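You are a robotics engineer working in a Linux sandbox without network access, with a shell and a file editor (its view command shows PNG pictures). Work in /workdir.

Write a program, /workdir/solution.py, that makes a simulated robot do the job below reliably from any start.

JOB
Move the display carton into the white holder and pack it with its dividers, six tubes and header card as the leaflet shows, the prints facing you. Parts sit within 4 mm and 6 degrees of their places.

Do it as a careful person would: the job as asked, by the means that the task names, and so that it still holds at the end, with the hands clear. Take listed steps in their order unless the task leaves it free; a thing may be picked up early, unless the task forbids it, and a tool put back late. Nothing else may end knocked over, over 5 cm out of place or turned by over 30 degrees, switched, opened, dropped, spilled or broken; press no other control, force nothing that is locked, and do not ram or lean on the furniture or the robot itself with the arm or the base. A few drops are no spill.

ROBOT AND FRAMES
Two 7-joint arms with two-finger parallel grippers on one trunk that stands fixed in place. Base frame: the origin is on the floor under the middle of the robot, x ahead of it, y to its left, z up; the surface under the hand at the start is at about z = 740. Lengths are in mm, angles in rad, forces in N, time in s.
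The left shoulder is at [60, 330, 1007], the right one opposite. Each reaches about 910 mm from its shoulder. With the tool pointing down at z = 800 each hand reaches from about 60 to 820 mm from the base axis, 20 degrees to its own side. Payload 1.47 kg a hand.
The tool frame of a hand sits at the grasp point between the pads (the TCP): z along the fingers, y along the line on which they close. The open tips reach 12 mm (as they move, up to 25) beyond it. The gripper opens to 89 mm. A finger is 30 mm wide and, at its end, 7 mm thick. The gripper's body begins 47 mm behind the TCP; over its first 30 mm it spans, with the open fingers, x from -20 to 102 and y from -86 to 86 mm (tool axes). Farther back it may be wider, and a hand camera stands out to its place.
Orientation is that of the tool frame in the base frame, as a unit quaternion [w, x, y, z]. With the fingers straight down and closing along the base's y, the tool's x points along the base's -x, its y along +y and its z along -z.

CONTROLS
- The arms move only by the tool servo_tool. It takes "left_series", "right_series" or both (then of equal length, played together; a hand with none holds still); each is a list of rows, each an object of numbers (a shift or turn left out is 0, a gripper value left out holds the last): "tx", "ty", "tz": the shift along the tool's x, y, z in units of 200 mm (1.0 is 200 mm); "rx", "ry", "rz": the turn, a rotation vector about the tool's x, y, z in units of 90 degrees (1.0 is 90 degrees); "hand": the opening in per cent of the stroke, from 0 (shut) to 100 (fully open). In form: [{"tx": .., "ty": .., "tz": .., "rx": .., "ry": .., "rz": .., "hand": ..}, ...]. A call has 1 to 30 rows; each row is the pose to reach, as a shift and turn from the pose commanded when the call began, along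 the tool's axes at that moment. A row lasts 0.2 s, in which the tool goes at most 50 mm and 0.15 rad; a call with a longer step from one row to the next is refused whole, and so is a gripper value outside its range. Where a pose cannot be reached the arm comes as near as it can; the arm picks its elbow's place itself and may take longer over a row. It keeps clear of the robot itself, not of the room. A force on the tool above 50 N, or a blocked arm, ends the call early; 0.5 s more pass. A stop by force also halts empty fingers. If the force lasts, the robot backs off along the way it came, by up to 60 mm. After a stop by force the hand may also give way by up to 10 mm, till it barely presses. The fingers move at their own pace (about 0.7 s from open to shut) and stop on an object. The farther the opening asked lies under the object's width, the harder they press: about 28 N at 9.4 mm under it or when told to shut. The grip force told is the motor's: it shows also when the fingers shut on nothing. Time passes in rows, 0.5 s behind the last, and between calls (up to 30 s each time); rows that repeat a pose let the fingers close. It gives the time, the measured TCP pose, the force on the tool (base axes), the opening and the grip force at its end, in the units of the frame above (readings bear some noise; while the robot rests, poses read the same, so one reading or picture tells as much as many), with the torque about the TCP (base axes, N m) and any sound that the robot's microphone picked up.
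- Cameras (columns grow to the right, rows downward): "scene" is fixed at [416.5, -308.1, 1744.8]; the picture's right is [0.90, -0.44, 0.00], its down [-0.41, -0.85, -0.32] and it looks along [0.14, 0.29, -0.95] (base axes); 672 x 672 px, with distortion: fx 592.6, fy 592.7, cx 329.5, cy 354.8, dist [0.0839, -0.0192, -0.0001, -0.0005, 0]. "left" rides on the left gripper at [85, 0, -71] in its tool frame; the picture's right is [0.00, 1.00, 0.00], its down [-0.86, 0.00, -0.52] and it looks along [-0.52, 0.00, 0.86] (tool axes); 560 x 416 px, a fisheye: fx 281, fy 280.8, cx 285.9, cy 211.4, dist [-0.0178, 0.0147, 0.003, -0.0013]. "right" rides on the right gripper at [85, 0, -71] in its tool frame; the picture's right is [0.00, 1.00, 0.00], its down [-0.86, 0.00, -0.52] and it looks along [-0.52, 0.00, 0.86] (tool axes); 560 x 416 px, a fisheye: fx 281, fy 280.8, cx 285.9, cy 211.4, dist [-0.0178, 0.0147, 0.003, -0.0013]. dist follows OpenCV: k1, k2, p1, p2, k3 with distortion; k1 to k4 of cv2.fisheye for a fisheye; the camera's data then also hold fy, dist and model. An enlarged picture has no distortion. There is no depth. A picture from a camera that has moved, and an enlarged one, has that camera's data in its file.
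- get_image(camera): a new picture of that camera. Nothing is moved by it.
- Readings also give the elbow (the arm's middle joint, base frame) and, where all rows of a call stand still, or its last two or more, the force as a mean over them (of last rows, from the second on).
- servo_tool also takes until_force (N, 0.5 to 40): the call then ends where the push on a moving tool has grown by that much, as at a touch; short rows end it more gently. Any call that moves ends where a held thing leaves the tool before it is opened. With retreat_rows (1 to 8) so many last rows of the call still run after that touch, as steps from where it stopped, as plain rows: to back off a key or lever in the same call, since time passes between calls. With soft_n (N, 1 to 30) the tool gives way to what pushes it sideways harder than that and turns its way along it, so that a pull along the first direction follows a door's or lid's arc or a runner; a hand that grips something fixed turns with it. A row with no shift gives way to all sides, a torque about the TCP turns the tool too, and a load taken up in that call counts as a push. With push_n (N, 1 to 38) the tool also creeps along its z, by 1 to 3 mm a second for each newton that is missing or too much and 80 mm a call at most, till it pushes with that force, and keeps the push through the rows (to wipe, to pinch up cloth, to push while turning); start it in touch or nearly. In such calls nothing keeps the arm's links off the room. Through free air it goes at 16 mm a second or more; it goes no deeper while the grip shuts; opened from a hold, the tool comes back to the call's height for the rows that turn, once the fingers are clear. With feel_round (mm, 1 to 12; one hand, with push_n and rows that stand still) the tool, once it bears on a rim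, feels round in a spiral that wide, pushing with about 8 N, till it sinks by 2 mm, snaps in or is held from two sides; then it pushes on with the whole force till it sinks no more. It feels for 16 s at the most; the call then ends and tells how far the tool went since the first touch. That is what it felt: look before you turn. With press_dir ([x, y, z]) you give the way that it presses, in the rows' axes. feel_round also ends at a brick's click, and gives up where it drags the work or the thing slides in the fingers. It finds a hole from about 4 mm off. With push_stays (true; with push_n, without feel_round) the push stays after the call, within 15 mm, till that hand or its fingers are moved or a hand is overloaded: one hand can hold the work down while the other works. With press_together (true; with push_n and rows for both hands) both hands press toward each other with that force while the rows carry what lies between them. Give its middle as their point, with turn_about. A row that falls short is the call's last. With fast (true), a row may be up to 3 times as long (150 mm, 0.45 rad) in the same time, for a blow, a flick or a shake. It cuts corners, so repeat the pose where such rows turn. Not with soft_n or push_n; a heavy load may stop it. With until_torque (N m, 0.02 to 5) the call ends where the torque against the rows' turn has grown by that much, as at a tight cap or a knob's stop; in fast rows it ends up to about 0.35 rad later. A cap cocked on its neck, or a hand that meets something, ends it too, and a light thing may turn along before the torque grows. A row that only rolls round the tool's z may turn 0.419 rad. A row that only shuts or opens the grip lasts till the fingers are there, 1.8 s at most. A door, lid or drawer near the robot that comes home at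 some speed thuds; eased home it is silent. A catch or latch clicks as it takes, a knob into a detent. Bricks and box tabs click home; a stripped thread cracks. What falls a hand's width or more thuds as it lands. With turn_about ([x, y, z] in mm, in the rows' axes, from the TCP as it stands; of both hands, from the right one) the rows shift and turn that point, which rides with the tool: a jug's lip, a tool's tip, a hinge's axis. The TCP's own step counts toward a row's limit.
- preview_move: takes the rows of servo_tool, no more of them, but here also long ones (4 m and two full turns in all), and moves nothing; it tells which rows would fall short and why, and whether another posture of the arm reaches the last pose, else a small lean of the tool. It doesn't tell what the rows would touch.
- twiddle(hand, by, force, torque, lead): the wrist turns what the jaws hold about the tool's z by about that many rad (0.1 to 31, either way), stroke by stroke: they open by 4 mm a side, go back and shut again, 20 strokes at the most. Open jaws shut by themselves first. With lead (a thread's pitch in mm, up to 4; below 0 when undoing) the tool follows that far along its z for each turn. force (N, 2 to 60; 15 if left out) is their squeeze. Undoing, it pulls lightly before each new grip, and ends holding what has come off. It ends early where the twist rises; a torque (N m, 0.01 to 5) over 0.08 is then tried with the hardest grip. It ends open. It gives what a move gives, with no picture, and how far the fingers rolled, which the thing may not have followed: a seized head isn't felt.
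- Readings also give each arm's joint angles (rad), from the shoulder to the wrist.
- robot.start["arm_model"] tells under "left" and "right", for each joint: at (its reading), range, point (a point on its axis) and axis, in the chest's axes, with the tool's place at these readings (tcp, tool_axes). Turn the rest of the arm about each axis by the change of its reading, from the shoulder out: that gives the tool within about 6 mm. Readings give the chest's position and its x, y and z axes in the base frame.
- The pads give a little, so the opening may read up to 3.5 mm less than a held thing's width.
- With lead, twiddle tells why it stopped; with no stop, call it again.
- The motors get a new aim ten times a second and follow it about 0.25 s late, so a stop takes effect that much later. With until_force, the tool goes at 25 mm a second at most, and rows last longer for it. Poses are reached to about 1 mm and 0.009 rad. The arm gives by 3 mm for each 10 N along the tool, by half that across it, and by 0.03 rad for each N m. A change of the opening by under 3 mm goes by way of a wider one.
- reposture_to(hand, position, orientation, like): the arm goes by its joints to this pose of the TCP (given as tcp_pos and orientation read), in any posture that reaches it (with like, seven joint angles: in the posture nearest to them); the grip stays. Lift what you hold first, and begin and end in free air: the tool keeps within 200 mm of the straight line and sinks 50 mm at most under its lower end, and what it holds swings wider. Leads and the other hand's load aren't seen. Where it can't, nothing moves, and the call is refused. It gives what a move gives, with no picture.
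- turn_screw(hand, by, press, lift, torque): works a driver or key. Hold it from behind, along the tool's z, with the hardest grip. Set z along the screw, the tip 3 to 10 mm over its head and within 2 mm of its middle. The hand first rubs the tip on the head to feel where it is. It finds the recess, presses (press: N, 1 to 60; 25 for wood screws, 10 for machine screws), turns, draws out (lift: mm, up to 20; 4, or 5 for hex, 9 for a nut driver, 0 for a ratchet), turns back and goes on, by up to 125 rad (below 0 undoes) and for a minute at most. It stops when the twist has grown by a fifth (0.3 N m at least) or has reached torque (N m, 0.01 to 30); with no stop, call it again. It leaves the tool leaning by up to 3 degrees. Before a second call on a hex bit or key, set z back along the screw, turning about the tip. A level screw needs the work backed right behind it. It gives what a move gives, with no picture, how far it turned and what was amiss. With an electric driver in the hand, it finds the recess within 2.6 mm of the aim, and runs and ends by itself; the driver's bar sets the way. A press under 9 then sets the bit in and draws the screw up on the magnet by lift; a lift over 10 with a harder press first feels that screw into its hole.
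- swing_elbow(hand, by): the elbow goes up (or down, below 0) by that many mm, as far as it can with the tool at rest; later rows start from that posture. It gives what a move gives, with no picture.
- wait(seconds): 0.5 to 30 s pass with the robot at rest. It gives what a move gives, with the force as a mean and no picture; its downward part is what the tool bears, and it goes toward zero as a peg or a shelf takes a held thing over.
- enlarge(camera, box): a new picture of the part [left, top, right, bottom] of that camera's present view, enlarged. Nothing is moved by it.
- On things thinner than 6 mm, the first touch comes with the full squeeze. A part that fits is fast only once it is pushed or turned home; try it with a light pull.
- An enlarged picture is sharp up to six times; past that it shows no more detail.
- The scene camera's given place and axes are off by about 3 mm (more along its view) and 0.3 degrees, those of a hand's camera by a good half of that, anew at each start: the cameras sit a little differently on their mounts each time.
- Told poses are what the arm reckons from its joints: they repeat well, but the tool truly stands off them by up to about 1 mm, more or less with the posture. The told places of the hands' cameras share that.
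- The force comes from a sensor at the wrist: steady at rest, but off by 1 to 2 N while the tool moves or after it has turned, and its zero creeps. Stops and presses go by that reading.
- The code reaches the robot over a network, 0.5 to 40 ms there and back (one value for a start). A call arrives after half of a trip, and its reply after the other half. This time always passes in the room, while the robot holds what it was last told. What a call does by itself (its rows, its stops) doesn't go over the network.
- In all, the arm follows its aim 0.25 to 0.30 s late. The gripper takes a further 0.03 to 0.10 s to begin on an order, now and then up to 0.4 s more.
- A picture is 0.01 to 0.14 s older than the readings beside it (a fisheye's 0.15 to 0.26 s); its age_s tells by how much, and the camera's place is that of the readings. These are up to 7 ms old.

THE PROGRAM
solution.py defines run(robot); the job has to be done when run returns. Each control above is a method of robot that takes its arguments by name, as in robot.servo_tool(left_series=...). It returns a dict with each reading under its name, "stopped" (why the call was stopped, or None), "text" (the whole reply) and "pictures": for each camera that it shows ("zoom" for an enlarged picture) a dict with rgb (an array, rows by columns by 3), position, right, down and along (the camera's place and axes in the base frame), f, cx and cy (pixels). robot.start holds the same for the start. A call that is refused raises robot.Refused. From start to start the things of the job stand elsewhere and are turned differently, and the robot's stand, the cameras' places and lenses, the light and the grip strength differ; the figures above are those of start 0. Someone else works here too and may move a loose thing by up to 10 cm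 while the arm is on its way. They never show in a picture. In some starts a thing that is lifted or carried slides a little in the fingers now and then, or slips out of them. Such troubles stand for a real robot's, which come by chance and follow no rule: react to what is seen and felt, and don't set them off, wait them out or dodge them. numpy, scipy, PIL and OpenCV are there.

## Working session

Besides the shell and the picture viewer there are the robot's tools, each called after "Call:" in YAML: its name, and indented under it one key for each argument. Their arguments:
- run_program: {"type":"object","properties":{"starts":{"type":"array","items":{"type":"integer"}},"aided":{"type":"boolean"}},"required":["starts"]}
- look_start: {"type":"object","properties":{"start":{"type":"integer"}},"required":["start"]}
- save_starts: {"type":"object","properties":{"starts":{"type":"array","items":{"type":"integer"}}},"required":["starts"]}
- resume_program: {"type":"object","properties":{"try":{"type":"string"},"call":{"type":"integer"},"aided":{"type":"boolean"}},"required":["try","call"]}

Start 0 reads:
time_s: 0.0
left_tcp_pos: [362.2, 148.3, 1100.3]
left_orientation: [0.0, 0.0, 1.0, 0.0]
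left_wrist_force: [0.0, 0.0, 0.0]
left_ft_torque: [0.0, 0.0, 0.0]
left_finger_gap: 88.7
left_grip_force: 0.1
left_joint angles: [1.065, -0.463, -0.394, 2.061, -0.173, 1.511, -2.424]
left_elbow: [35.0, 416.1, 1291.0]
right_tcp_pos: [367.0, -135.7, 1085.8]
right_orientation: [0.0, -0.001, 1.0, 0.0]
right_wrist_force: [0.0, 0.0, 0.0]
right_ft_torque: [0.0, 0.0, 0.0]
right_finger_gap: 88.7
right_grip_force: 0.0
right_joint angles: [1.044, -0.424, -0.375, 2.08, -0.154, 1.461, -2.428]
right_elbow: [38.9, -404.9, 1294.0]
chest position: [0.0, 0.1, 1007.2]
chest axes: [[1.0, 0.0004, 0.0], [-0.0004, 1.0, 0.0], [0.0, 0.0, 1.0]]
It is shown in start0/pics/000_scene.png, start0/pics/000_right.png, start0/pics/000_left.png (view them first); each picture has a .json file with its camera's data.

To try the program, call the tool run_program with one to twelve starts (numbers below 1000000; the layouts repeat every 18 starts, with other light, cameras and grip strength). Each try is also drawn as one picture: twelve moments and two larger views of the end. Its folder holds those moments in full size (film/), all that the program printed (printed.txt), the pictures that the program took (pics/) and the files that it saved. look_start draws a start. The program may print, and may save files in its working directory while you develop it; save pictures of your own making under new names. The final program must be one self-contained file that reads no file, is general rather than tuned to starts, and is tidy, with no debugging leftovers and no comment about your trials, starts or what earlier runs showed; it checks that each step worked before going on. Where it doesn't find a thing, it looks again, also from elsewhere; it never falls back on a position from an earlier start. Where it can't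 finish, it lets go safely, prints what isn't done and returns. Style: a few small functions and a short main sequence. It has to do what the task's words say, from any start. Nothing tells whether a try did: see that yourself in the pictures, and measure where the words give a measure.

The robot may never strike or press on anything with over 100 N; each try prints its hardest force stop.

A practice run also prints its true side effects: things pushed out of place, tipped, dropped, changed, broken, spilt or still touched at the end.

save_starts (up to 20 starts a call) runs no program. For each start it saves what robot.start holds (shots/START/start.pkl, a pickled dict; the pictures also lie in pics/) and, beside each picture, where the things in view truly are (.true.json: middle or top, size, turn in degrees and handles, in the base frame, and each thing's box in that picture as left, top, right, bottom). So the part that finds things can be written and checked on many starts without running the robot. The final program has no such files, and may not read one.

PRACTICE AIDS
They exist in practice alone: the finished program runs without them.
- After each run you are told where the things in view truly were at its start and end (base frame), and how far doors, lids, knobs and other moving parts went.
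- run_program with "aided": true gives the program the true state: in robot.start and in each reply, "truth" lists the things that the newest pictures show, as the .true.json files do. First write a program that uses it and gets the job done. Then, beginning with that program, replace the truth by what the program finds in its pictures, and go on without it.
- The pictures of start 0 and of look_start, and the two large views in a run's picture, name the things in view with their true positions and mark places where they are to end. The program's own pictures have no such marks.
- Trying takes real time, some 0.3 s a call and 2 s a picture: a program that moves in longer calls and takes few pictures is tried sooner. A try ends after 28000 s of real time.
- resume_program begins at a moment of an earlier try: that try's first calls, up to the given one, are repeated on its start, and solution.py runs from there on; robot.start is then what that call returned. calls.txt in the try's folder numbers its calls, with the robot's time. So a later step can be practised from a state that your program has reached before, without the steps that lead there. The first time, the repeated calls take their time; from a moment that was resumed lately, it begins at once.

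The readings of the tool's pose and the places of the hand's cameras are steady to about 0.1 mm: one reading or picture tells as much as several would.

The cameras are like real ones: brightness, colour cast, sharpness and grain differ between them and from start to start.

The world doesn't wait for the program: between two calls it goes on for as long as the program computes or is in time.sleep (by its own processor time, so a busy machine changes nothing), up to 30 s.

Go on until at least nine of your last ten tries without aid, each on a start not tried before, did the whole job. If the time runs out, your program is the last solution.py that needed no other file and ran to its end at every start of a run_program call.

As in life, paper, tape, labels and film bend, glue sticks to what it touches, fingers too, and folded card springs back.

```bash
cd /workdir; ls -laR . | head -50; cat start0/pics/*.json | head -150
```

```text
.:
total 16
drwxr-xr-x  4 agent agent 4096 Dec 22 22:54 .
drwxr-xr-x 22 root  root  4096 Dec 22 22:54 ..
drwxr-xr-x  2 agent agent 4096 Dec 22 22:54 pics
drwxr-xr-x  3 agent agent 4096 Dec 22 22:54 start0

./pics:
total 8
drwxr-xr-x 2 agent agent 4096 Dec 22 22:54 .
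drwxr-xr-x 4 agent agent 4096 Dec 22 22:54 ..

./start0:
total 12
drwxr-xr-x 3 agent agent 4096 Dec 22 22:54 .
drwxr-xr-x 4 agent agent 4096 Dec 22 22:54 ..
drwxr-xr-x 2 agent agent 4096 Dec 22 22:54 pics

./start0/pics:
total 1164
drwxr-xr-x 2 agent agent   4096 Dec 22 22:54 .
drwxr-xr-x 3 agent agent   4096 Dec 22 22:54 ..
-rw-r--r-- 1 agent agent    271 Jan  1  1970 000_left.json
-rw-r--r-- 1 agent agent 299104 Jan  1  1970 000_left.png
-rw-r--r-- 1 agent agent    267 Jan  1  1970 000_right.json
-rw-r--r-- 1 agent agent 272238 Jan  1  1970 000_right.png
-rw-r--r-- 1 agent agent    277 Jan  1  1970 000_scene.json
-rw-r--r-- 1 agent agent 590257 Jan  1  1970 000_scene.png
{"position": [277.5, 147.1, 1170.1], "right": [0.0006, 1.0, -0.0002], "down": [0.8551, -0.0004, 0.5184], "along": [0.5184, -0.0004, -0.8551], "f": 281.0, "cx": 285.9, "cy": 211.4, "fy": 280.8, "dist": [-0.0178, 0.0147, 0.003, -0.0013], "model": "fisheye", "age_s": 0.216}{"position": [282.2, -135.2, 1156.4], "right": [-0.0024, 1.0, -0.0003], "down": [0.855, 0.0023, 0.5186], "along": [0.5186, 0.001, -0.855], "f": 281.0, "cx": 285.9, "cy": 211.4, "fy": 280.8, "dist": [-0.0178, 0.0147, 0.003, -0.0013], "model": "fisheye", "age_s": 0.21}{"position": [416.5, -308.1, 1744.8], "right": [0.8989, -0.4381, 0.0], "down": [-0.4144, -0.8503, -0.3245], "along": [0.1421, 0.2917, -0.9459], "f": 592.6, "cx": 329.5, "cy": 354.8, "fy": 592.7, "dist": [0.0839, -0.0192, -0.0001, -0.0005, 0], "model": "radial", "age_s": 0.101}
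```

View /workdir/start0/pics/000_scene.png

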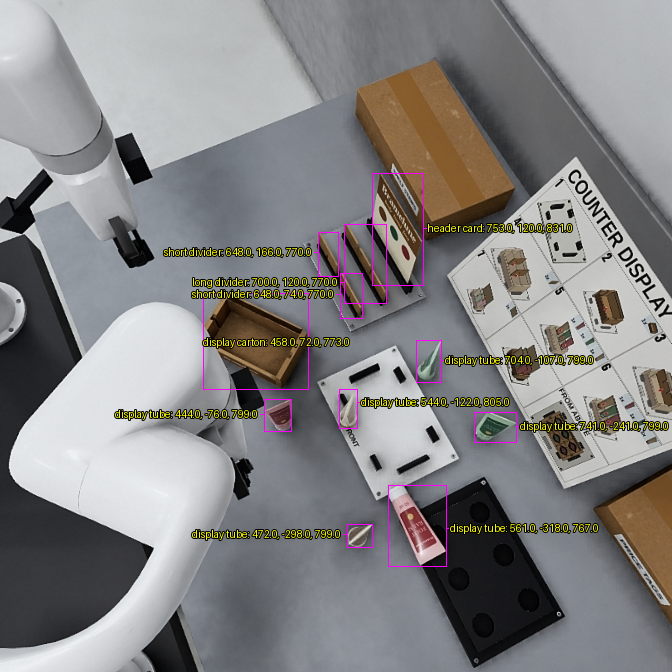

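View /workdir/start0/pics/000_right.png

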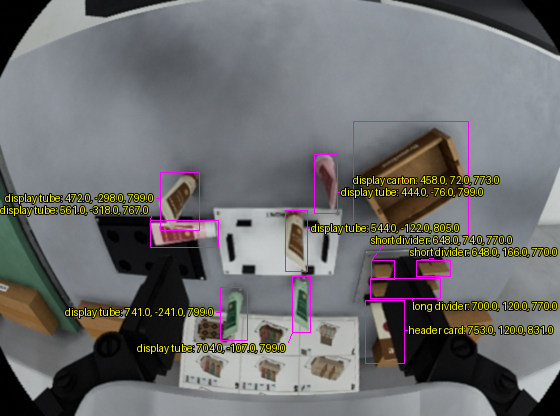

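View /workdir/start0/pics/000_left.png

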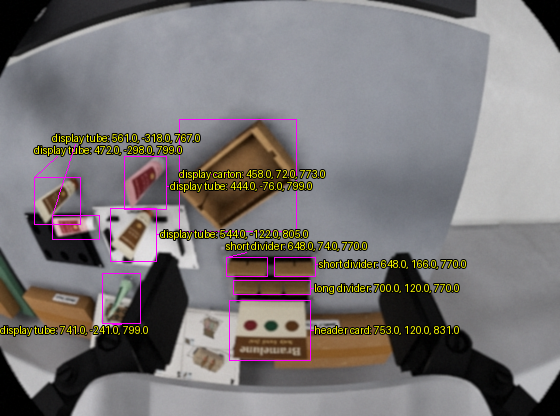

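Call:
save_starts:
  starts: [0,1,2,3,4,5,6,7,8,9,10,11,12,13,14,15,16,17]

```text
shots/0: start.pkl, pics/000_scene.true.json, pics/000_right.true.json, pics/000_left.true.json
shots/1: start.pkl, pics/000_scene.true.json, pics/000_right.true.json, pics/000_left.true.json
shots/2: start.pkl, pics/000_scene.true.json, pics/000_right.true.json, pics/000_left.true.json
shots/3: start.pkl, pics/000_scene.true.json, pics/000_right.true.json, pics/000_left.true.json
shots/4: start.pkl, pics/000_scene.true.json, pics/000_right.true.json, pics/000_left.true.json
shots/5: start.pkl, pics/000_scene.true.json, pics/000_right.true.json, pics/000_left.true.json
shots/6: start.pkl, pics/000_scene.true.json, pics/000_right.true.json, pics/000_left.true.json
shots/7: start.pkl, pics/000_scene.true.json, pics/000_right.true.json, pics/000_left.true.json
shots/8: start.pkl, pics/000_scene.true.json, pics/000_right.true.json, pics/000_left.true.json
shots/9: start.pkl, pics/000_scene.true.json, pics/000_right.true.json, pics/000_left.true.json
shots/10: start.pkl, pics/000_scene.true.json, pics/000_right.true.json, pics/000_left.true.json
shots/11: start.pkl, pics/000_scene.true.json, pics/000_right.true.json, pics/000_left.true.json
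shots/12: start.pkl, pics/000_scene.true.json, pics/000_right.true.json, pics/000_left.true.json
shots/13: start.pkl, pics/000_scene.true.json, pics/000_right.true.json, pics/000_left.true.json
shots/14: start.pkl, pics/000_scene.true.json, pics/000_right.true.json, pics/000_left.true.json
shots/15: start.pkl, pics/000_scene.true.json, pics/000_right.true.json, pics/000_left.true.json
shots/16: start.pkl, pics/000_scene.true.json, pics/000_right.true.json, pics/000_left.true.json
shots/17: start.pkl, pics/000_scene.true.json, pics/000_right.true.json, pics/000_left.true.json
```

```bash
cd /workdir; nproc; free -g; python3 -c "import sys,cv2,scipy,numpy;print(sys.version,cv2.__version__,scipy.__version__,numpy.__version__)"; pip list 2>/dev/null | head -50
```

```text
2
               total        used        free      shared  buff/cache   available
Mem:               3           0           3           0           0           3
Swap:              0           0           0
3.13.15 (main, Aug  5 2026, 12:25:43) [GCC 15.3.0] 4.12.0 1.16.1 2.3.5
```

```bash
cd /workdir; ls shots/0 shots/0/pics; cat shots/0/pics/000_scene.true.json; python3 -c "
import pickle
d=pickle.load(open('shots/0/start.pkl','rb'))
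for k,v in d.items():
    if k=='pictures':
        for c,p in v.items(): print(c,{a:(b if a!='rgb' else b.shape) for a,b in p.items()})
    else: print(k,':',v)
"
```

```text
shots/0:
pics
start.pkl

shots/0/pics:
000_left.json
000_left.png
000_left.true.json
000_right.json
000_right.png
000_right.true.json
000_scene.json
000_scene.png
000_scene.true.json
{"time_s": 0.0, "things": [{"name": "display carton", "centre": [458.0, 72.0, 773.0], "size": [162.0, 95.0, 66.0], "yaw": -53.0, "tilt": 0, "foot_top_z": [740.0, 806.0], "box": [203, 293, 308, 389]}, {"name": "long divider", "centre": [700.0, 120.0, 770.0], "size": [154.0, 3.0, 48.0], "yaw": -90.0, "tilt": 0, "foot_top_z": [746.0, 794.0], "box": [344, 224, 386, 303]}, {"name": "short divider", "centre": [648.0, 166.0, 770.0], "size": [77.0, 3.0, 48.0], "yaw": -90.0, "tilt": 0, "foot_top_z": [746.0, 794.0], "box": [318, 232, 338, 276]}, {"name": "short divider", "centre": [648.0, 74.0, 770.0], "size": [77.0, 3.0, 48.0], "yaw": -90.0, "tilt": 0, "foot_top_z": [746.0, 794.0], "box": [340, 273, 362, 318]}, {"name": "display tube", "centre": [544.0, -122.0, 805.0], "size": [44.0, 30.0, 118.0], "yaw": 43.0, "tilt": 0, "foot_top_z": [746.0, 864.0], "box": [339, 389, 357, 428]}, {"name": "display tube", "centre": [472.0, -298.0, 799.0], "size": [44.0, 30.0, 118.0], "yaw": 12.0, "tilt": 0, "foot_top_z": [740.0, 858.0], "box": [347, 524, 372, 547]}, {"name": "display tube", "centre": [704.0, -107.0, 799.0], "size": [44.0, 30.0, 118.0], "yaw": 40.0, "tilt": 0, "foot_top_z": [740.0, 858.0], "box": [416, 340, 441, 382]}, {"name": "display tube", "centre": [741.0, -241.0, 799.0], "size": [44.0, 30.0, 118.0], "yaw": -49.0, "tilt": 0, "foot_top_z": [740.0, 858.0], "box": [474, 412, 516, 442]}, {"name": "display tube", "centre": [444.0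, -76.0, 799.0], "size": [44.0, 30.0, 118.0], "yaw": 179.0, "tilt": 0, "foot_top_z": [740.0, 858.0], "box": [264, 399, 291, 431]}, {"name": "display tube", "centre": [561.0, -318.0, 767.0], "size": [44.0, 30.0, 118.0], "yaw": 1.0, "tilt": 78, "foot_top_z": [737.0, 796.0], "box": [388, 485, 446, 566]}, {"name": "header card", "centre": [753.0, 120.0, 831.0], "size": [140.0, 2.0, 170.0], "yaw": -90.0, "tilt": 1, "foot_top_z": [746.0, 916.0], "box": [372, 173, 423, 285]}]}stopped : None
text : time_s: 0.0
left_tcp_pos: [362.2, 148.3, 1100.3]
left_orientation: [0.0, 0.0, 1.0, 0.0]
left_wrist_force: [0.0, 0.0, 0.0]
left_ft_torque: [0.0, 0.0, 0.0]
left_finger_gap: 88.7
left_grip_force: 0.1
left_joint angles: [1.065, -0.463, -0.394, 2.061, -0.173, 1.511, -2.424]
left_elbow: [35.0, 416.1, 1291.0]
right_tcp_pos: [367.0, -135.7, 1085.8]
right_orientation: [0.0, -0.001, 1.0, 0.0]
right_wrist_force: [0.0, 0.0, 0.0]
right_ft_torque: [0.0, 0.0, 0.0]
right_finger_gap: 88.7
right_grip_force: 0.0
right_joint angles: [1.044, -0.424, -0.375, 2.08, -0.154, 1.461, -2.428]
right_elbow: [38.9, -404.9, 1294.0]
chest position: [0.0, 0.1, 1007.2]
chest axes: [[1.0, 0.0004, 0.0], [-0.0004, 1.0, 0.0], [0.0, 0.0, 1.0]]
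time_s : 0.0
left_tcp_pos : [362.2, 148.3, 1100.3]
left_orientation : [0.0, 0.0, 1.0, 0.0]
left_wrist_force : [0.0, 0.0, 0.0]
left_ft_torque : [0.0, 0.0, 0.0]
left_finger_gap : 88.7
left_grip_force : 0.1
left_joint angles : [1.065, -0.463, -0.394, 2.061, -0.173, 1.511, -2.424]
left_elbow : [35.0, 416.1, 1291.0]
right_tcp_pos : [367.0, -135.7, 1085.8]
right_orientation : [0.0, -0.001, 1.0, 0.0]
right_wrist_force : [0.0, 0.0, 0.0]
right_ft_torque : [0.0, 0.0, 0.0]
right_finger_gap : 88.7
right_grip_force : 0.0
right_joint angles : [1.044, -0.424, -0.375, 2.08, -0.154, 1.461, -2.428]
right_elbow : [38.9, -404.9, 1294.0]
chest position : [0.0, 0.1, 1007.2]
chest axes : [[1.0, 0.0004, 0.0], [-0.0004, 1.0, 0.0], [0.0, 0.0, 1.0]]
scene {'position': array([ 416.5, -308.1, 1744.8]), 'right': array([ 0.8989, -0.4381,  0.    ]), 'down': array([-0.4144, -0.8503, -0.3245]), 'along': array([ 0.1421,  0.2917, -0.9459]), 'f': 592.6, 'cx': 329.5, 'cy': 354.8, 'fy': 592.7, 'dist': array([ 0.0839, -0.0192, -0.0001, -0.0005,  0.    ]), 'model': 'radial', 'age_s': 0.101, 'rgb': (672, 672, 3)}
right {'position': array([ 282.2, -135.2, 1156.4]), 'right': array([-2.4e-03,  1.0e+00, -3.0e-04]), 'down': array([0.855 , 0.0023, 0.5186]), 'along': array([ 0.5186,  0.001 , -0.855 ]), 'f': 281.0, 'cx': 285.9, 'cy': 211.4, 'fy': 280.8, 'dist': array([-0.0178,  0.0147,  0.003 , -0.0013]), 'model': 'fisheye', 'age_s': 0.21, 'rgb': (416, 560, 3)}
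left {'position': array([ 277.5,  147.1, 1170.1]), 'right': array([ 6.e-04,  1.e+00, -2.e-04]), 'down': array([ 8.551e-01, -4.000e-04,  5.184e-01]), 'along': array([ 5.184e-01, -4.000e-04, -8.551e-01]), 'f': 281.0, 'cx': 285.9, 'cy': 211.4, 'fy': 280.8, 'dist': array([-0.0178,  0.0147,  0.003 , -0.0013]), 'model': 'fisheye', 'age_s': 0.216, 'rgb': (416, 560, 3)}
arm_model : {'left': {'at': [1.06395, -0.46234, -0.3941, 2.06211, -0.17226, 1.51093, -2.42479], 'range': [[-3.05433, 3.05433], [-2.02458, 2.05949], [-3.05433, 3.05433], [-0.05236, 3.15905], [-3.05433, 3.05433], [-1.65806, 3.10669], [-3.05433, 3.05433]], 'point': [[60.0, 330.0, 0.0], [60.0, 330.0, 0.0], [-3.4, 444.3, 262.2], [35.2, 416.1, 283.9], [304.9, 198.3, 339.9], [304.9, 198.3, 339.9], [362.2, 148.2, 242.9]], 'axis': [[0.0, 0.0, -1.0], [0.8743, 0.4854, 0.0], [0.2165, -0.39, -0.895], [0.6404, 0.7487, -0.1713], [-0.7519, 0.6567, 0.059], [0.6578, 0.7532, -0.0002], [-0.0004, 0.0007, 1.0]], 'slides': [False, False, False, False, False, False, False], 'tcp': [362.2, 148.1, 93.1], 'tool_axes': [[-1.0, 0.0011, -0.0004], [0.0011, 1.0, -0.0007], [0.0004, -0.0007, -1.0]]}, 'right': {'at': [1.04301, -0.42377, -0.37594, 2.07956, -0.15341, 1.46049, -2.42828], 'range': [[-3.05433, 3.05433], [-2.02458, 2.05949], [-3.05433, 3.05433], [-0.05236, 3.15905], [-3.05433, 3.05433], [-1.65806, 3.10669], [-3.05433, 3.05433]], 'point': [[60.0, -330.0, 0.0], [60.0, -330.0, 0.0], [-0.7, -434.1, 267.1], [38.4, -405.3, 287.2], [309.6, -185.6, 325.6], [309.6, -185.6, 325.6], [367.1, -135.9, 228.6]], 'axis': [[0.0, 0.0, 1.0], [-0.864, 0.5036, 0.0], [-0.2071, -0.3552, 0.9116], [-0.6351, 0.7575, 0.151], [0.7507, 0.6514, -0.1101], [-0.6554, 0.7553, -0.001], [0.0007, -0.0007, -1.0]], 'slides': [False, False, False, False, False, False, False],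 'tcp': [367.2, -136.0, 78.8], 'tool_axes': [[-1.0, -0.0015, -0.0007], [-0.0015, 1.0, -0.0007], [0.0007, -0.0007, -1.0]]}}
```

```bash
cd /workdir; python3 -c "
import cv2,numpy as np
for g in range(3):
    ims=[cv2.imread(f'shots/{i}/pics/000_scene.png') for i in range(g*6,g*6+6)]
    for i,im in enumerate(ims): cv2.putText(im,str(g*6+i),(10,30),0,1,(0,0,255),2)
    cv2.imwrite(f'pics/sheet{g}.png',np.vstack([np.hstack(ims[:3]),np.hstack(ims[3:])]))
"; python3 -c "import matplotlib" ; python3 -c "import mujoco"; python3 -c "import torch"; python3 -c "import sklearn"; python3 -c "import numba"; which gcc
```

```text
Traceback (most recent call last):
  File "<string>", line 1, in <module>
    import matplotlib
ModuleNotFoundError: No module named 'matplotlib'
Traceback (most recent call last):
  File "<string>", line 1, in <module>
    import torch
ModuleNotFoundError: No module named 'torch'
Traceback (most recent call last):
  File "<string>", line 1, in <module>
    import sklearn
ModuleNotFoundError: No module named 'sklearn'
Traceback (most recent call last):
  File "<string>", line 1, in <module>
    import numba
ModuleNotFoundError: No module named 'numba'
which: no gcc in (/usr/local/sbin:/usr/local/bin:/usr/sbin:/usr/bin:/sbin:/bin)
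```

View /workdir/pics/sheet0.png

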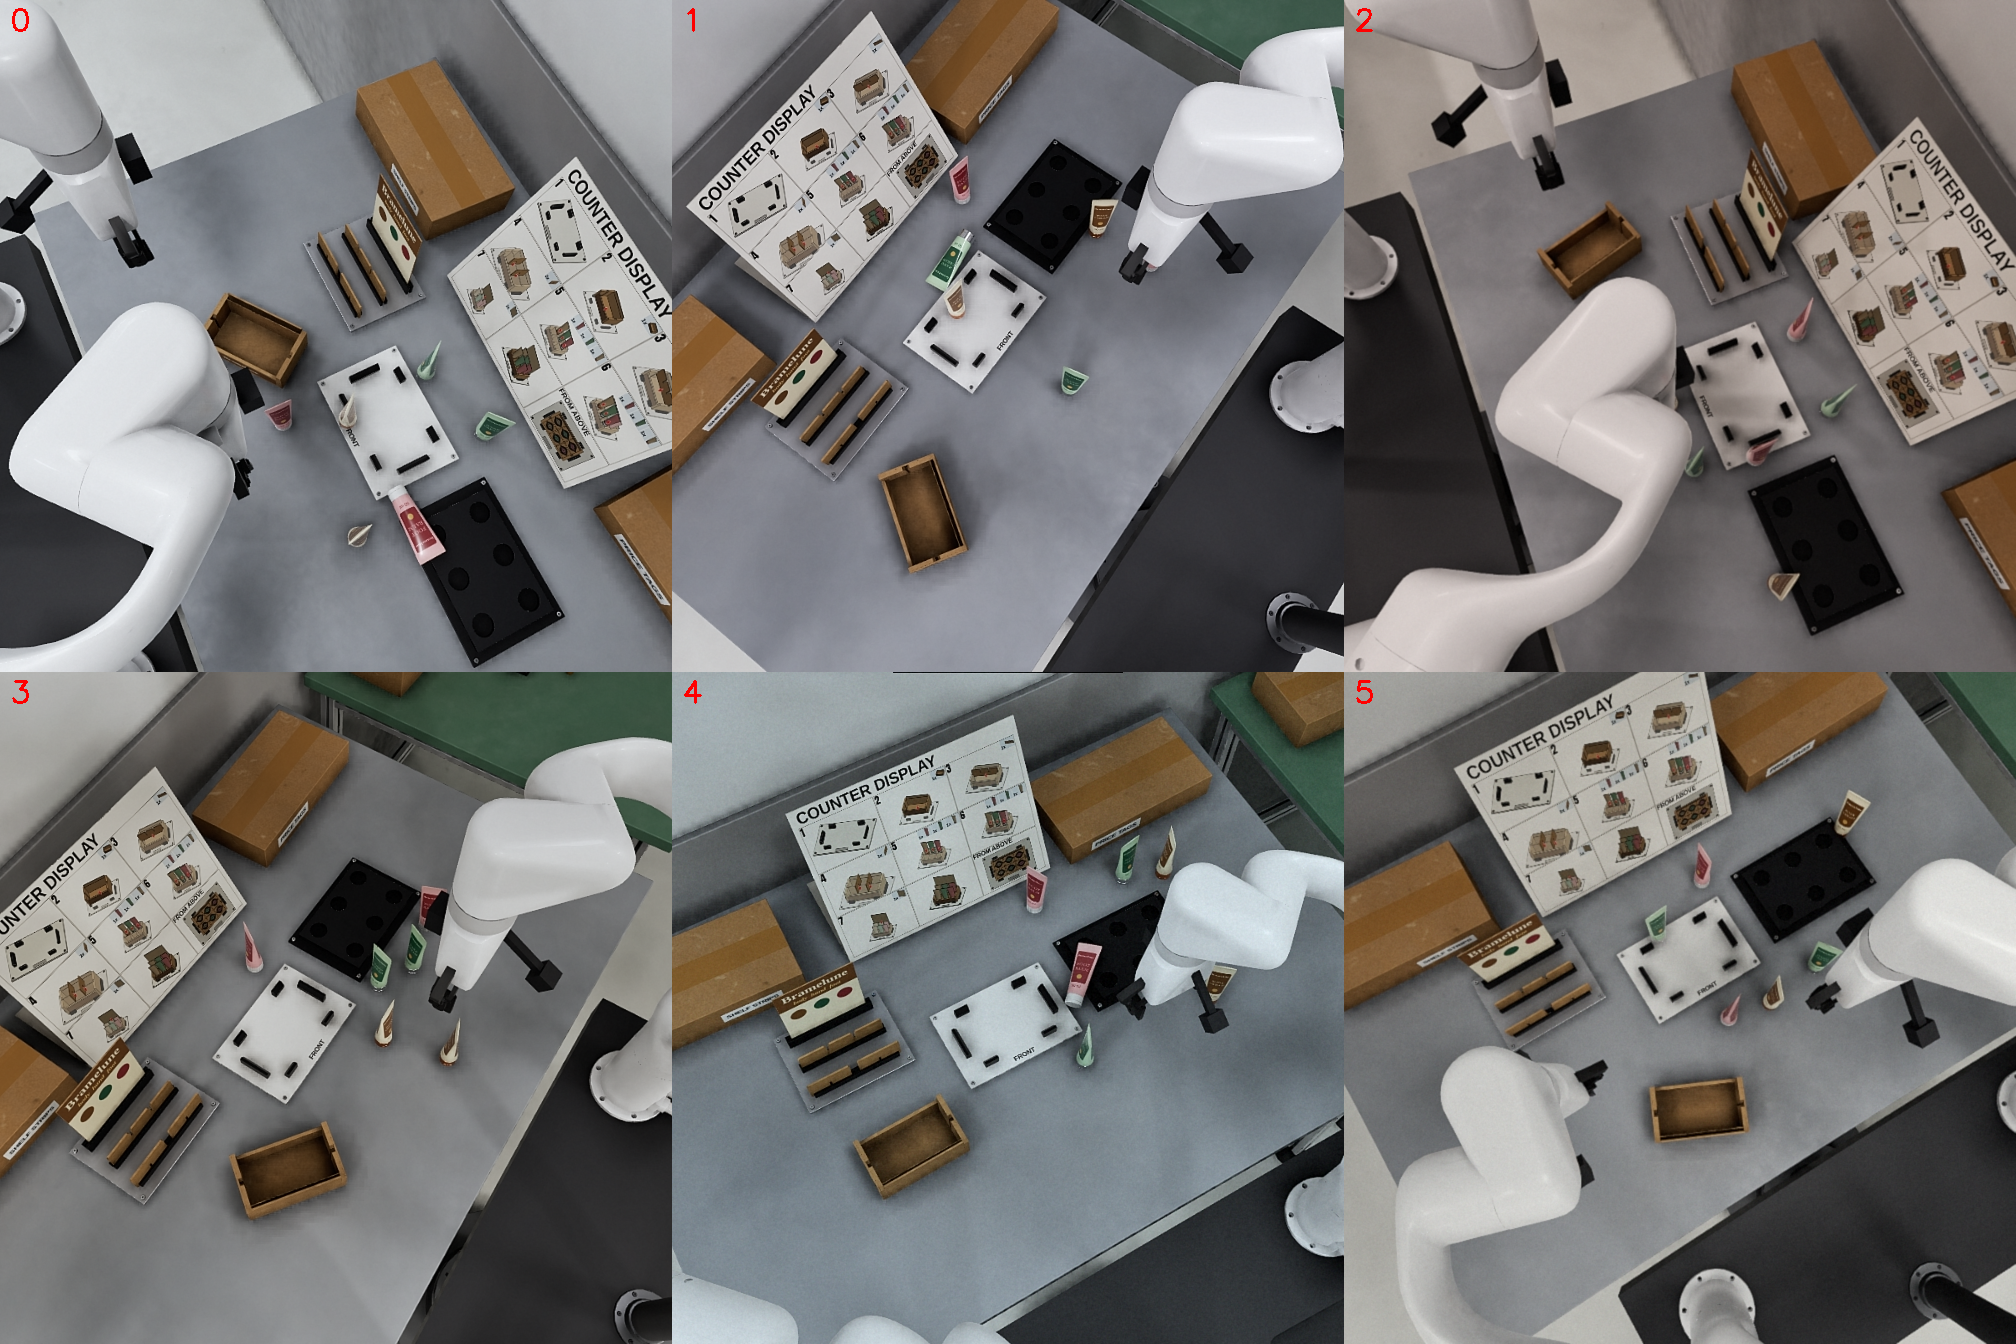

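View /workdir/pics/sheet1.png

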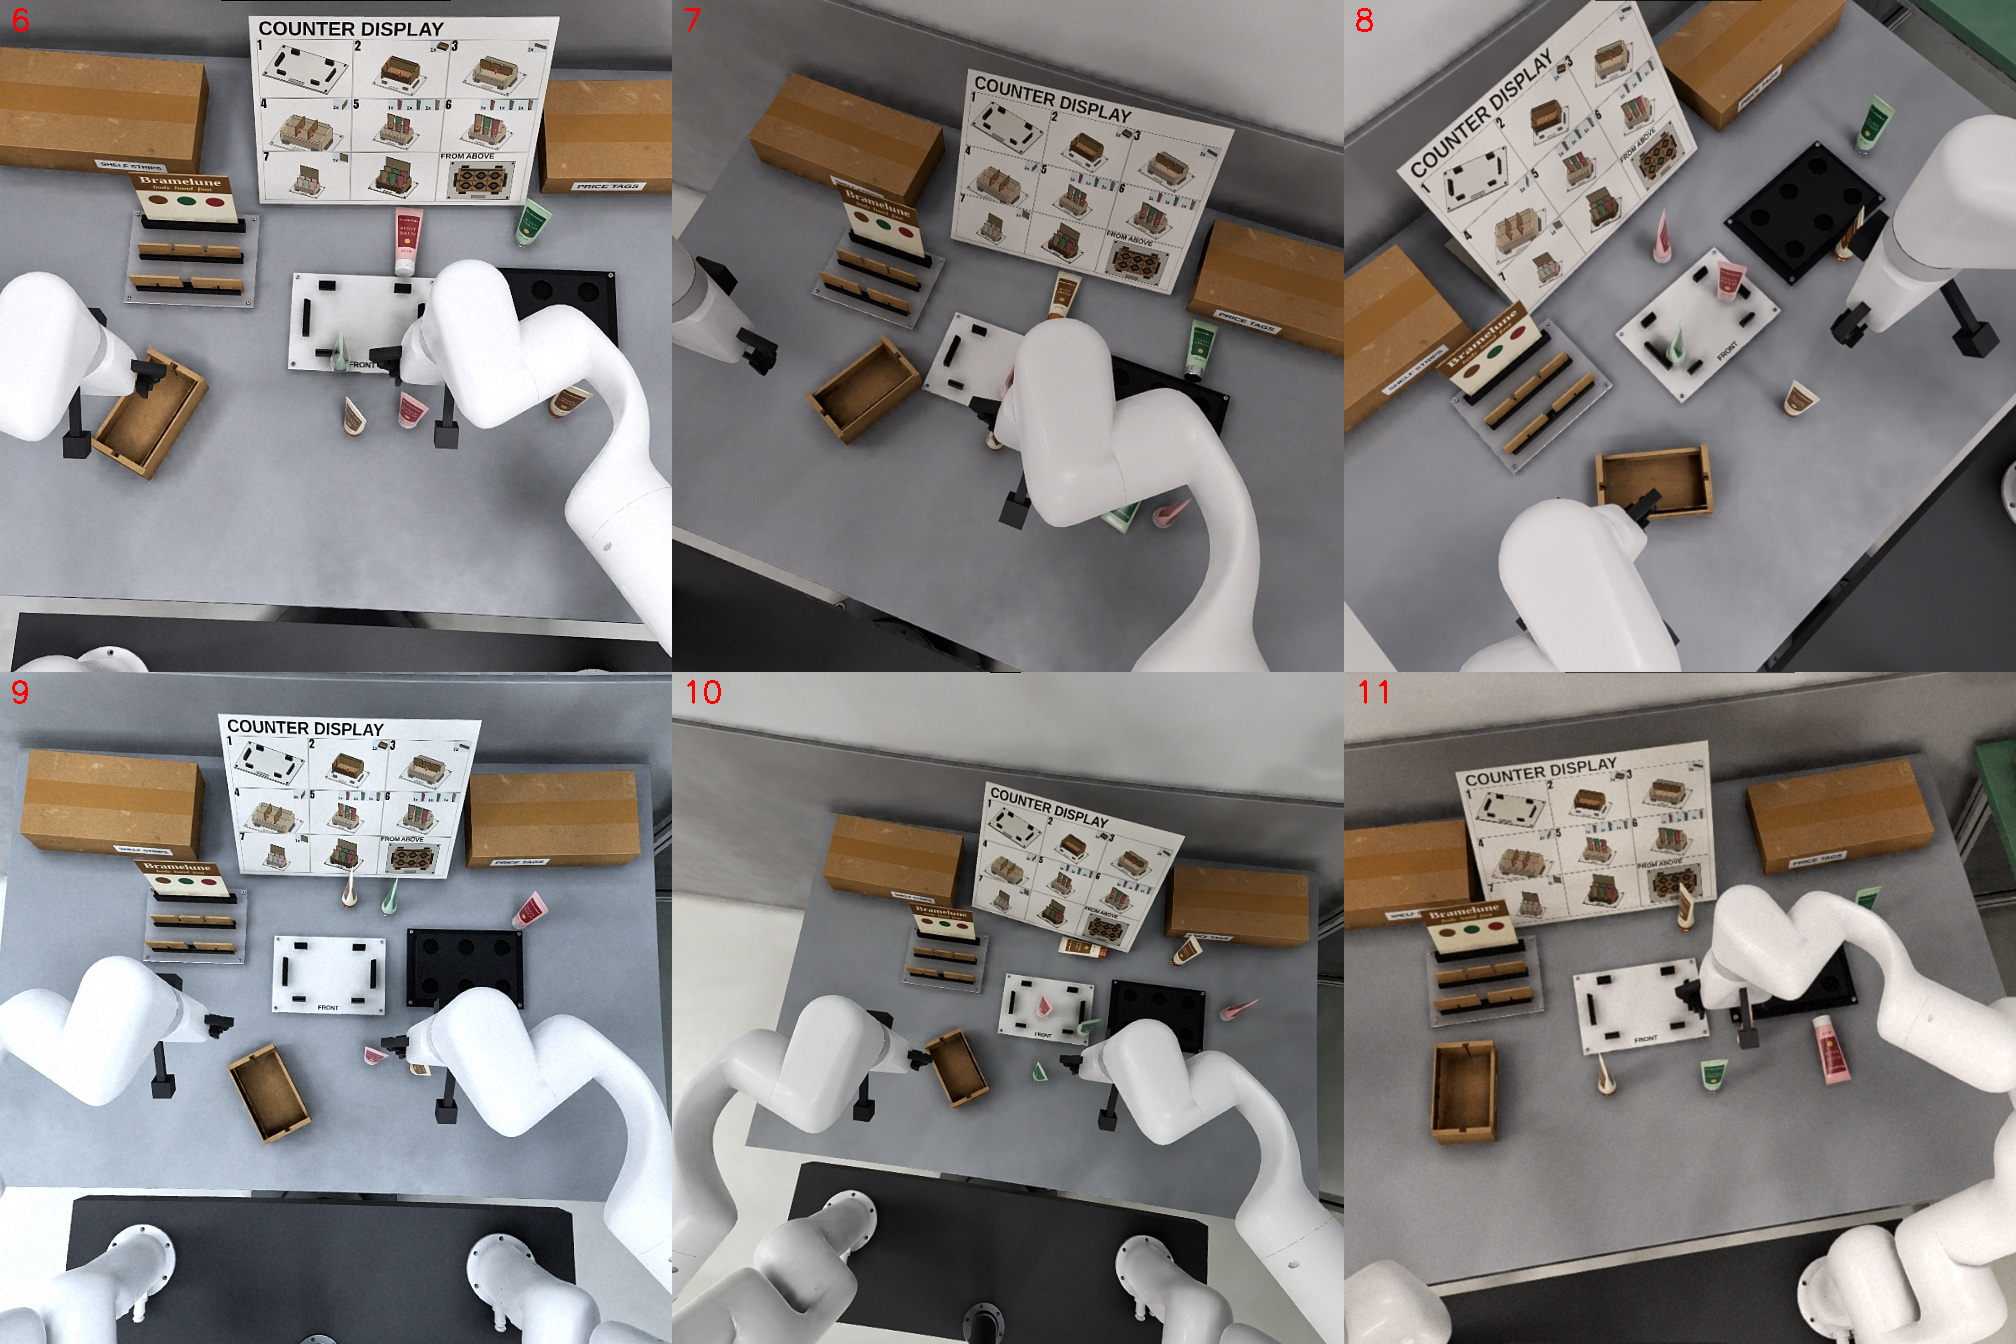

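View /workdir/pics/sheet2.png

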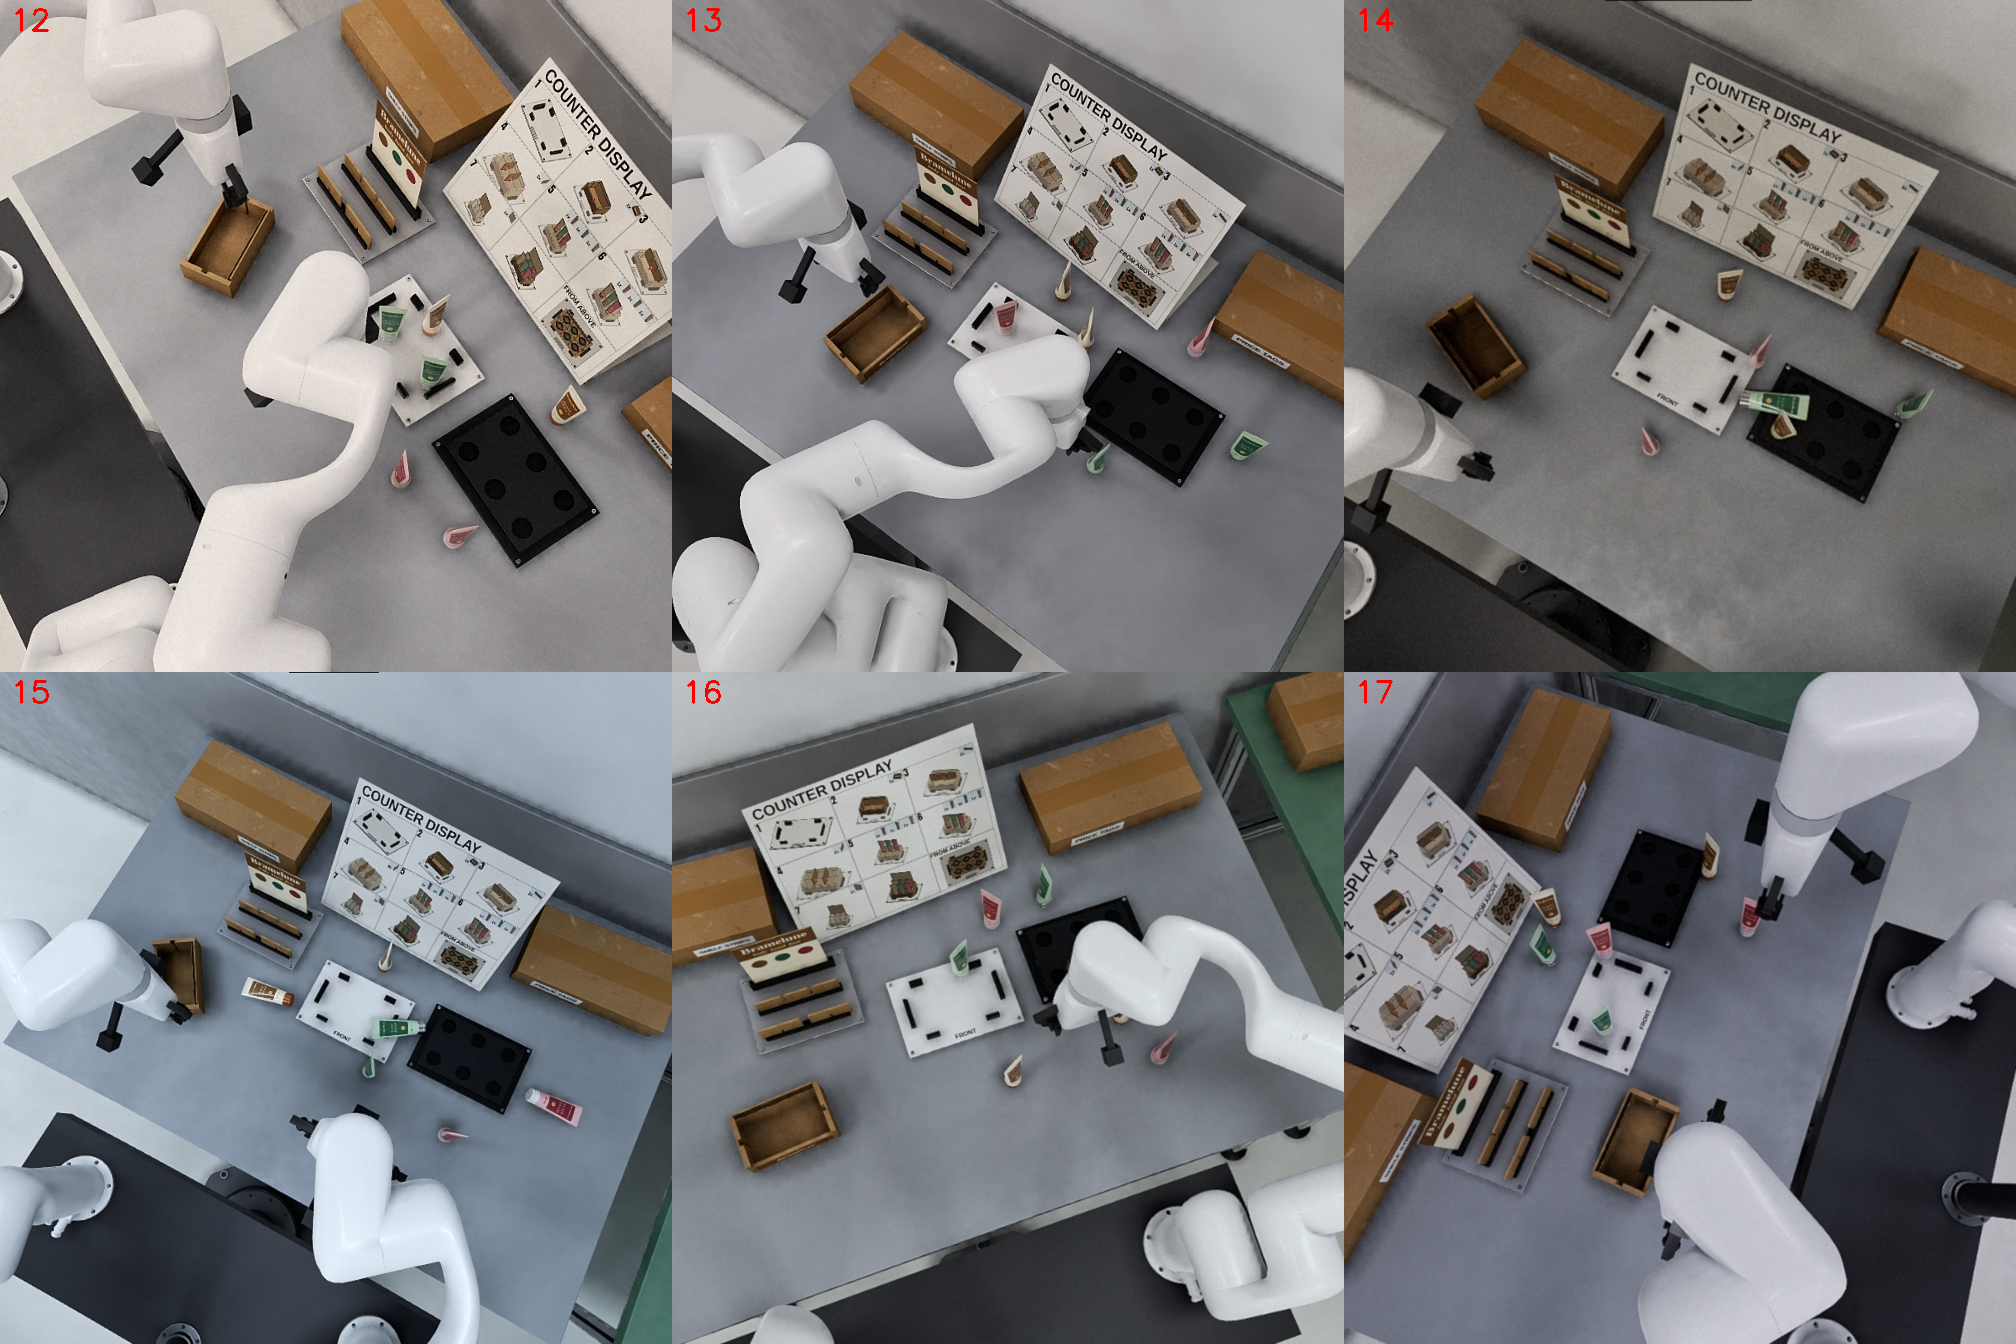

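```bash
cd /workdir; python3 -c "
import json,pickle,numpy as np
for i in range(18):
    seen={}
    for c in ['scene','left','right']:
        for t in json.load(open(f'shots/{i}/pics/000_{c}.true.json'))['things']:
            seen[(t['name'],tuple(t['centre']))]=t
    d=pickle.load(open(f'shots/{i}/start.pkl','rb'))
    print(i,'cam',d['pictures']['scene']['position'],d['pictures']['scene']['f'],'chest',d['chest position'], 'L',d['left_tcp_pos'],'R',d['right_tcp_pos'])
    s=''
    for (n,c),t in sorted(seen.items()):
        s+=f\"{n.split()[0][:1]+n.split()[1][:1]}({c[0]:.0f},{c[1]:.0f},{c[2]:.0f};{t['yaw']:.0f}\"+(f\",T{t['tilt']}\" if t['tilt']>2 else '')+') '
    print('   ',s)
"
```

```text
0 cam [ 416.5 -308.1 1744.8] 592.6 chest [0.0, 0.1, 1007.2] L [362.2, 148.3, 1100.3] R [367.0, -135.7, 1085.8]
    dc(458,72,773;-53) dt(444,-76,799;179) dt(472,-298,799;12) dt(544,-122,805;43) dt(561,-318,767;1,T78) dt(704,-107,799;40) dt(741,-241,799;-49) hc(753,120,831;-90) ld(700,120,770;-90) sd(648,74,770;-90) sd(648,166,770;-90) 
1 cam [ 336.   185.9 1913.8] 680.9 chest [-0.0, 0.1, 1007.0] L [458.0, 658.2, 1005.2] R [401.4, -230.7, 1096.0]
    dc(467,220,773;148) dt(397,-98,799;12) dt(412,-379,799;35) dt(530,-376,799;-143) dt(641,-92,805;85) dt(708,-165,750;4,T96) dt(774,-281,799;82) hc(753,170,831;-90) ld(700,170,770;-90) sd(648,124,770;-90) sd(648,216,770;-90) 
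2 cam [ 392.1 -351.  1758.9] 599.3 chest [-0.1, -0.0, 1007.0] L [423.2, 188.0, 1077.5] R [424.1, -186.8, 1070.7]
    dc(455,196,773;-163) dt(477,-238,799;-146) dt(480,-121,799;68) dt(529,-450,799;-151) dt(580,-259,805;3) dt(730,-233,799;-161) dt(740,-86,799;49) hc(753,120,831;-90) ld(700,120,770;-90) sd(648,74,770;-90) sd(648,166,770;-90) 
3 cam [ 253.8  298.6 1900.5] 719.1 chest [0.1, 0.0, 1007.1] L [481.4, 628.3, 1015.0] R [355.0, -165.4, 1098.9]
    dc(456,106,773;53) dt(339,-211,799;-67) dt(452,-181,799;93) dt(482,-335,799;-26) dt(505,-429,799;22) dt(515,-270,799;164) dt(728,-181,799;148) hc(753,170,831;-90) ld(700,170,770;-90) sd(648,124,770;-90) sd(648,216,770;-90) 
4 cam [  29.5  284.  2242.1] 925.1 chest [-0.0, -0.0, 1007.0] L [452.0, 665.8, 1076.5] R [417.7, -200.7, 1055.4]
    dc(479,197,773;91) dt(473,-394,799;-132) dt(477,-135,799;153) dt(615,-211,764;41,T81) dt(734,-466,799;158) dt(762,-393,799;100) dt(790,-216,799;26) hc(753,220,831;-90) ld(700,220,770;-90) sd(648,174,770;-90) sd(648,266,770;-90) 
5 cam [ 343.2  241.3 1811.8] 584.1 chest [-0.2, -0.1, 1006.8] L [453.8, 354.3, 1053.9] R [387.2, -55.9, 1071.0]
    dc(355,185,773;65) dt(454,-36,799;-23) dt(470,-145,799;34) dt(470,46,799;-60) dt(668,-333,805;25) dt(674,76,805;95) dt(726,-54,799;180) hc(753,320,831;-90) ld(700,320,770;-90) sd(648,274,770;-90) sd(648,366,770;-90) 
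6 cam [ 150.2   31.8 2096.1] 925.1 chest [-0.0, 0.0, 1006.9] L [429.8, 318.0, 1000.7] R [455.3, -86.0, 1013.0]
    dc(444,308,773;152) dt(443,9,799;-140) dt(459,-71,799;59) dt(485,-293,799;-111) dt(539,33,805;-178) dt(744,-63,749;-94,T98) dt(755,-246,799;-126) hc(753,270,831;-90) ld(700,270,770;-90) sd(648,224,770;-90) sd(648,316,770;-90) 
7 cam [ 250.6 -183.7 1786.4] 637.5 chest [0.1, 0.3, 1007.1] L [406.5, 221.2, 1065.5] R [430.5, -170.5, 1061.7]
    dc(486,142,773;153) dt(467,-382,799;-30) dt(485,-326,749;77,T98) dt(486,-91,799;-3) dt(571,-84,805;-4) dt(767,-364,749;91,T98) dt(774,-109,749;-87,T98) hc(753,220,831;-90) ld(700,220,770;-90) sd(648,174,770;-90) sd(648,266,770;-90) 
8 cam [ 369.8  128.6 1754.5] 659.0 chest [-0.0, -0.1, 1006.9] L [424.7, 183.7, 1026.0] R [410.9, -212.6, 1071.4]
    dc(463,79,773;52) dt(404,-158,799;-173) dt(528,-410,799;127) dt(588,-83,805;118) dt(608,-216,805;-148) dt(641,-583,799;-179) dt(733,-190,799;122) hc(753,120,831;-90) ld(700,120,770;-90) sd(648,74,770;-90) sd(648,166,770;-90) 
9 cam [ 3.3970e+02 -1.5000e+00  1.8507e+03] 562.5 chest [0.1, 0.1, 1007.1] L [457.2, 216.8, 998.6] R [433.6, -161.7, 1004.0]
    dc(365,105,773;29) dt(424,-175,799;19) dt(443,-88,799;70) dt(475,-334,799;77) dt(724,-381,799;32) dt(745,-116,799;167) dt(760,-37,799;178) hc(753,270,831;-90) ld(700,270,770;-90) sd(648,224,770;-90) sd(648,316,770;-90) 
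10 cam [ 325.1   28.  1808.9] 440.2 chest [0.1, -0.0, 1006.9] L [400.6, 231.8, 1048.4] R [438.8, -147.3, 994.1]
    dc(425,144,773;-146) dt(438,-51,799;-145) dt(562,-144,805;-71) dt(595,-42,805;36) dt(652,-487,799;-54) dt(774,-122,749;-8,T98) dt(776,-362,799;32) hc(753,220,831;-90) ld(700,220,770;-90) sd(648,174,770;-90) sd(648,266,770;-90) 
11 cam [ -81.   -45.9 2255.8] 925.1 chest [0.1, -0.0, 1006.9] L [453.2, 664.1, 1041.4] R [470.6, -225.6, 1000.4]
    dc(483,214,773;-6) dt(437,-199,799;87) dt(460,-21,799;10) dt(465,-413,749;94,T98) dt(513,-274,799;-6) dt(708,-522,799;95) dt(756,-208,799;22) hc(753,170,831;-90) ld(700,170,770;-90) sd(648,124,770;-90) sd(648,216,770;-90) 
12 cam [ 241.7 -475.9 2075. ] 840.8 chest [-0.2, 0.0, 1006.8] L [442.9, 133.3, 1043.4] R [412.6, -208.7, 1079.6]
    dc(444,168,773;-148) dt(472,-326,799;-117) dt(489,-447,799;-20) dt(590,-112,805;141) dt(600,-217,805;-47) dt(655,-141,805;4) dt(746,-378,799;-97) hc(753,120,831;-90) ld(700,120,770;-90) sd(648,74,770;-90) sd(648,166,770;-90) 
13 cam [ 156.8 -430.9 2110.8] 777.4 chest [-0.2, -0.1, 1007.2] L [455.4, 78.2, 1030.8] R [434.6, -310.6, 1005.9]
    dc(459,73,773;-12) dt(489,-392,799;-11) dt(613,-112,805;-34) dt(656,-584,799;97) dt(677,-250,805;-155) dt(736,-159,799;13) dt(785,-425,799;10) hc(753,120,831;-90) ld(700,120,770;-90) sd(648,74,770;-90) sd(648,166,770;-90) 
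14 cam [ 406.2 -110.4 1919. ] 655.8 chest [-0.1, -0.1, 1006.7] L [351.7, 172.8, 1101.1] R [380.6, -570.2, 1072.1]
    dc(503,342,773;66) dt(501,-15,799;59) dt(634,-200,805;-124) dt(672,-169,767;-163,T78) dt(730,-105,805;-8) dt(776,-377,799;-5) dt(818,3,799;-51) hc(803,270,831;-90) ld(750,270,770;-90) sd(698,224,770;-90) sd(698,316,770;-90) 
15 cam [ 377.8  -75.4 1893.1] 522.8 chest [0.1, -0.0, 1006.8] L [445.1, 295.0, 998.7] R [377.2, -105.1, 1099.8]
    dc(534,381,773;-147) dt(500,-293,799;-73) dt(545,-89,799;32) dt(599,194,749;-172,T98) dt(657,-101,768;-151,T77) dt(662,-470,749;4,T98) dt(780,-11,799;12) hc(803,270,831;-90) ld(750,270,770;-90) sd(698,224,770;-90) sd(698,316,770;-90) 
16 cam [  62.7   -7.1 2285.7] 868.1 chest [0.1, -0.0, 1006.8] L [376.3, 575.5, 1083.1] R [425.2, -267.9, 1004.9]
    dc(470,255,773;-85) dt(381,-422,799;-64) dt(426,-153,799;-62) dt(475,-383,799;165) dt(658,-130,805;120) dt(739,-219,799;38) dt(748,-330,799;-174) hc(753,170,831;-90) ld(700,170,770;-90) sd(648,124,770;-90) sd(648,216,770;-90) 
17 cam [ 387.2  156.6 1753.7] 547.4 chest [0.0, -0.1, 1007.1] L [363.5, 146.4, 1085.8] R [388.5, -251.7, 1100.9]
    dc(464,119,773;-92) dt(415,-349,799;177) dt(530,-439,799;-35) dt(601,-54,805;57) dt(662,-200,805;43) dt(761,-149,799;-91) dt(784,-228,799;-138) hc(753,170,831;-90) ld(700,170,770;-90) sd(648,124,770;-90) sd(648,216,770;-90) 
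```

```bash
cd /workdir; cat > solution.py <<'EOF'
import numpy as np, pickle
from scipy.spatial.transform import Rotation as Rot
def proj(p, X):
    d=np.asarray(X,float)-p['position']
    x,y,z=d@p['right'],d@p['down'],d@p['along']
    return p['cx']+p['f']*x/z,p['cy']+p['f']*y/z
def run(robot):
    s=robot.start
    row=lambda k,sg:{'tx':0.6*k/10,'ty':sg*1.3*k/10}
    r=robot.servo_tool(left_series=[row(k,1) for k in range(1,11)],right_series=[row(k,-1) for k in range(1,11)])
    print(r['text']); print(r.keys(), r['pictures'].keys())
    r=robot.get_image(camera='scene')
    print(r['text'])
    p=r['pictures']['scene']
    out={'scene':p}
    for name,X,h in [('leaf',(880,-120,850),130),('rack',(700,120,780),70),('holder',(590,-120,746),70)]:
        u,v=proj(p,X)
        box=[int(max(0,u-h)),int(max(0,v-h)),int(min(671,u+h)),int(min(671,v+h))]
        r=robot.enlarge(camera='scene',box=box)
        print(r['text'])
        out[name]=r['pictures']['zoom']
        print({k:(v if k!='rgb' else v.shape) for k,v in out[name].items()})
    for i,(x,y) in enumerate([(260,20),(350,20),(450,20),(260,90),(350,90),(450,90),(260,140),(350,140),(440,140)]):
        r=robot.enlarge(camera='scene',box=[x,y,x+105,y+75])
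    pickle.dump(out,open('out.pkl','wb'))
EOF
```

```text
(no output)
```

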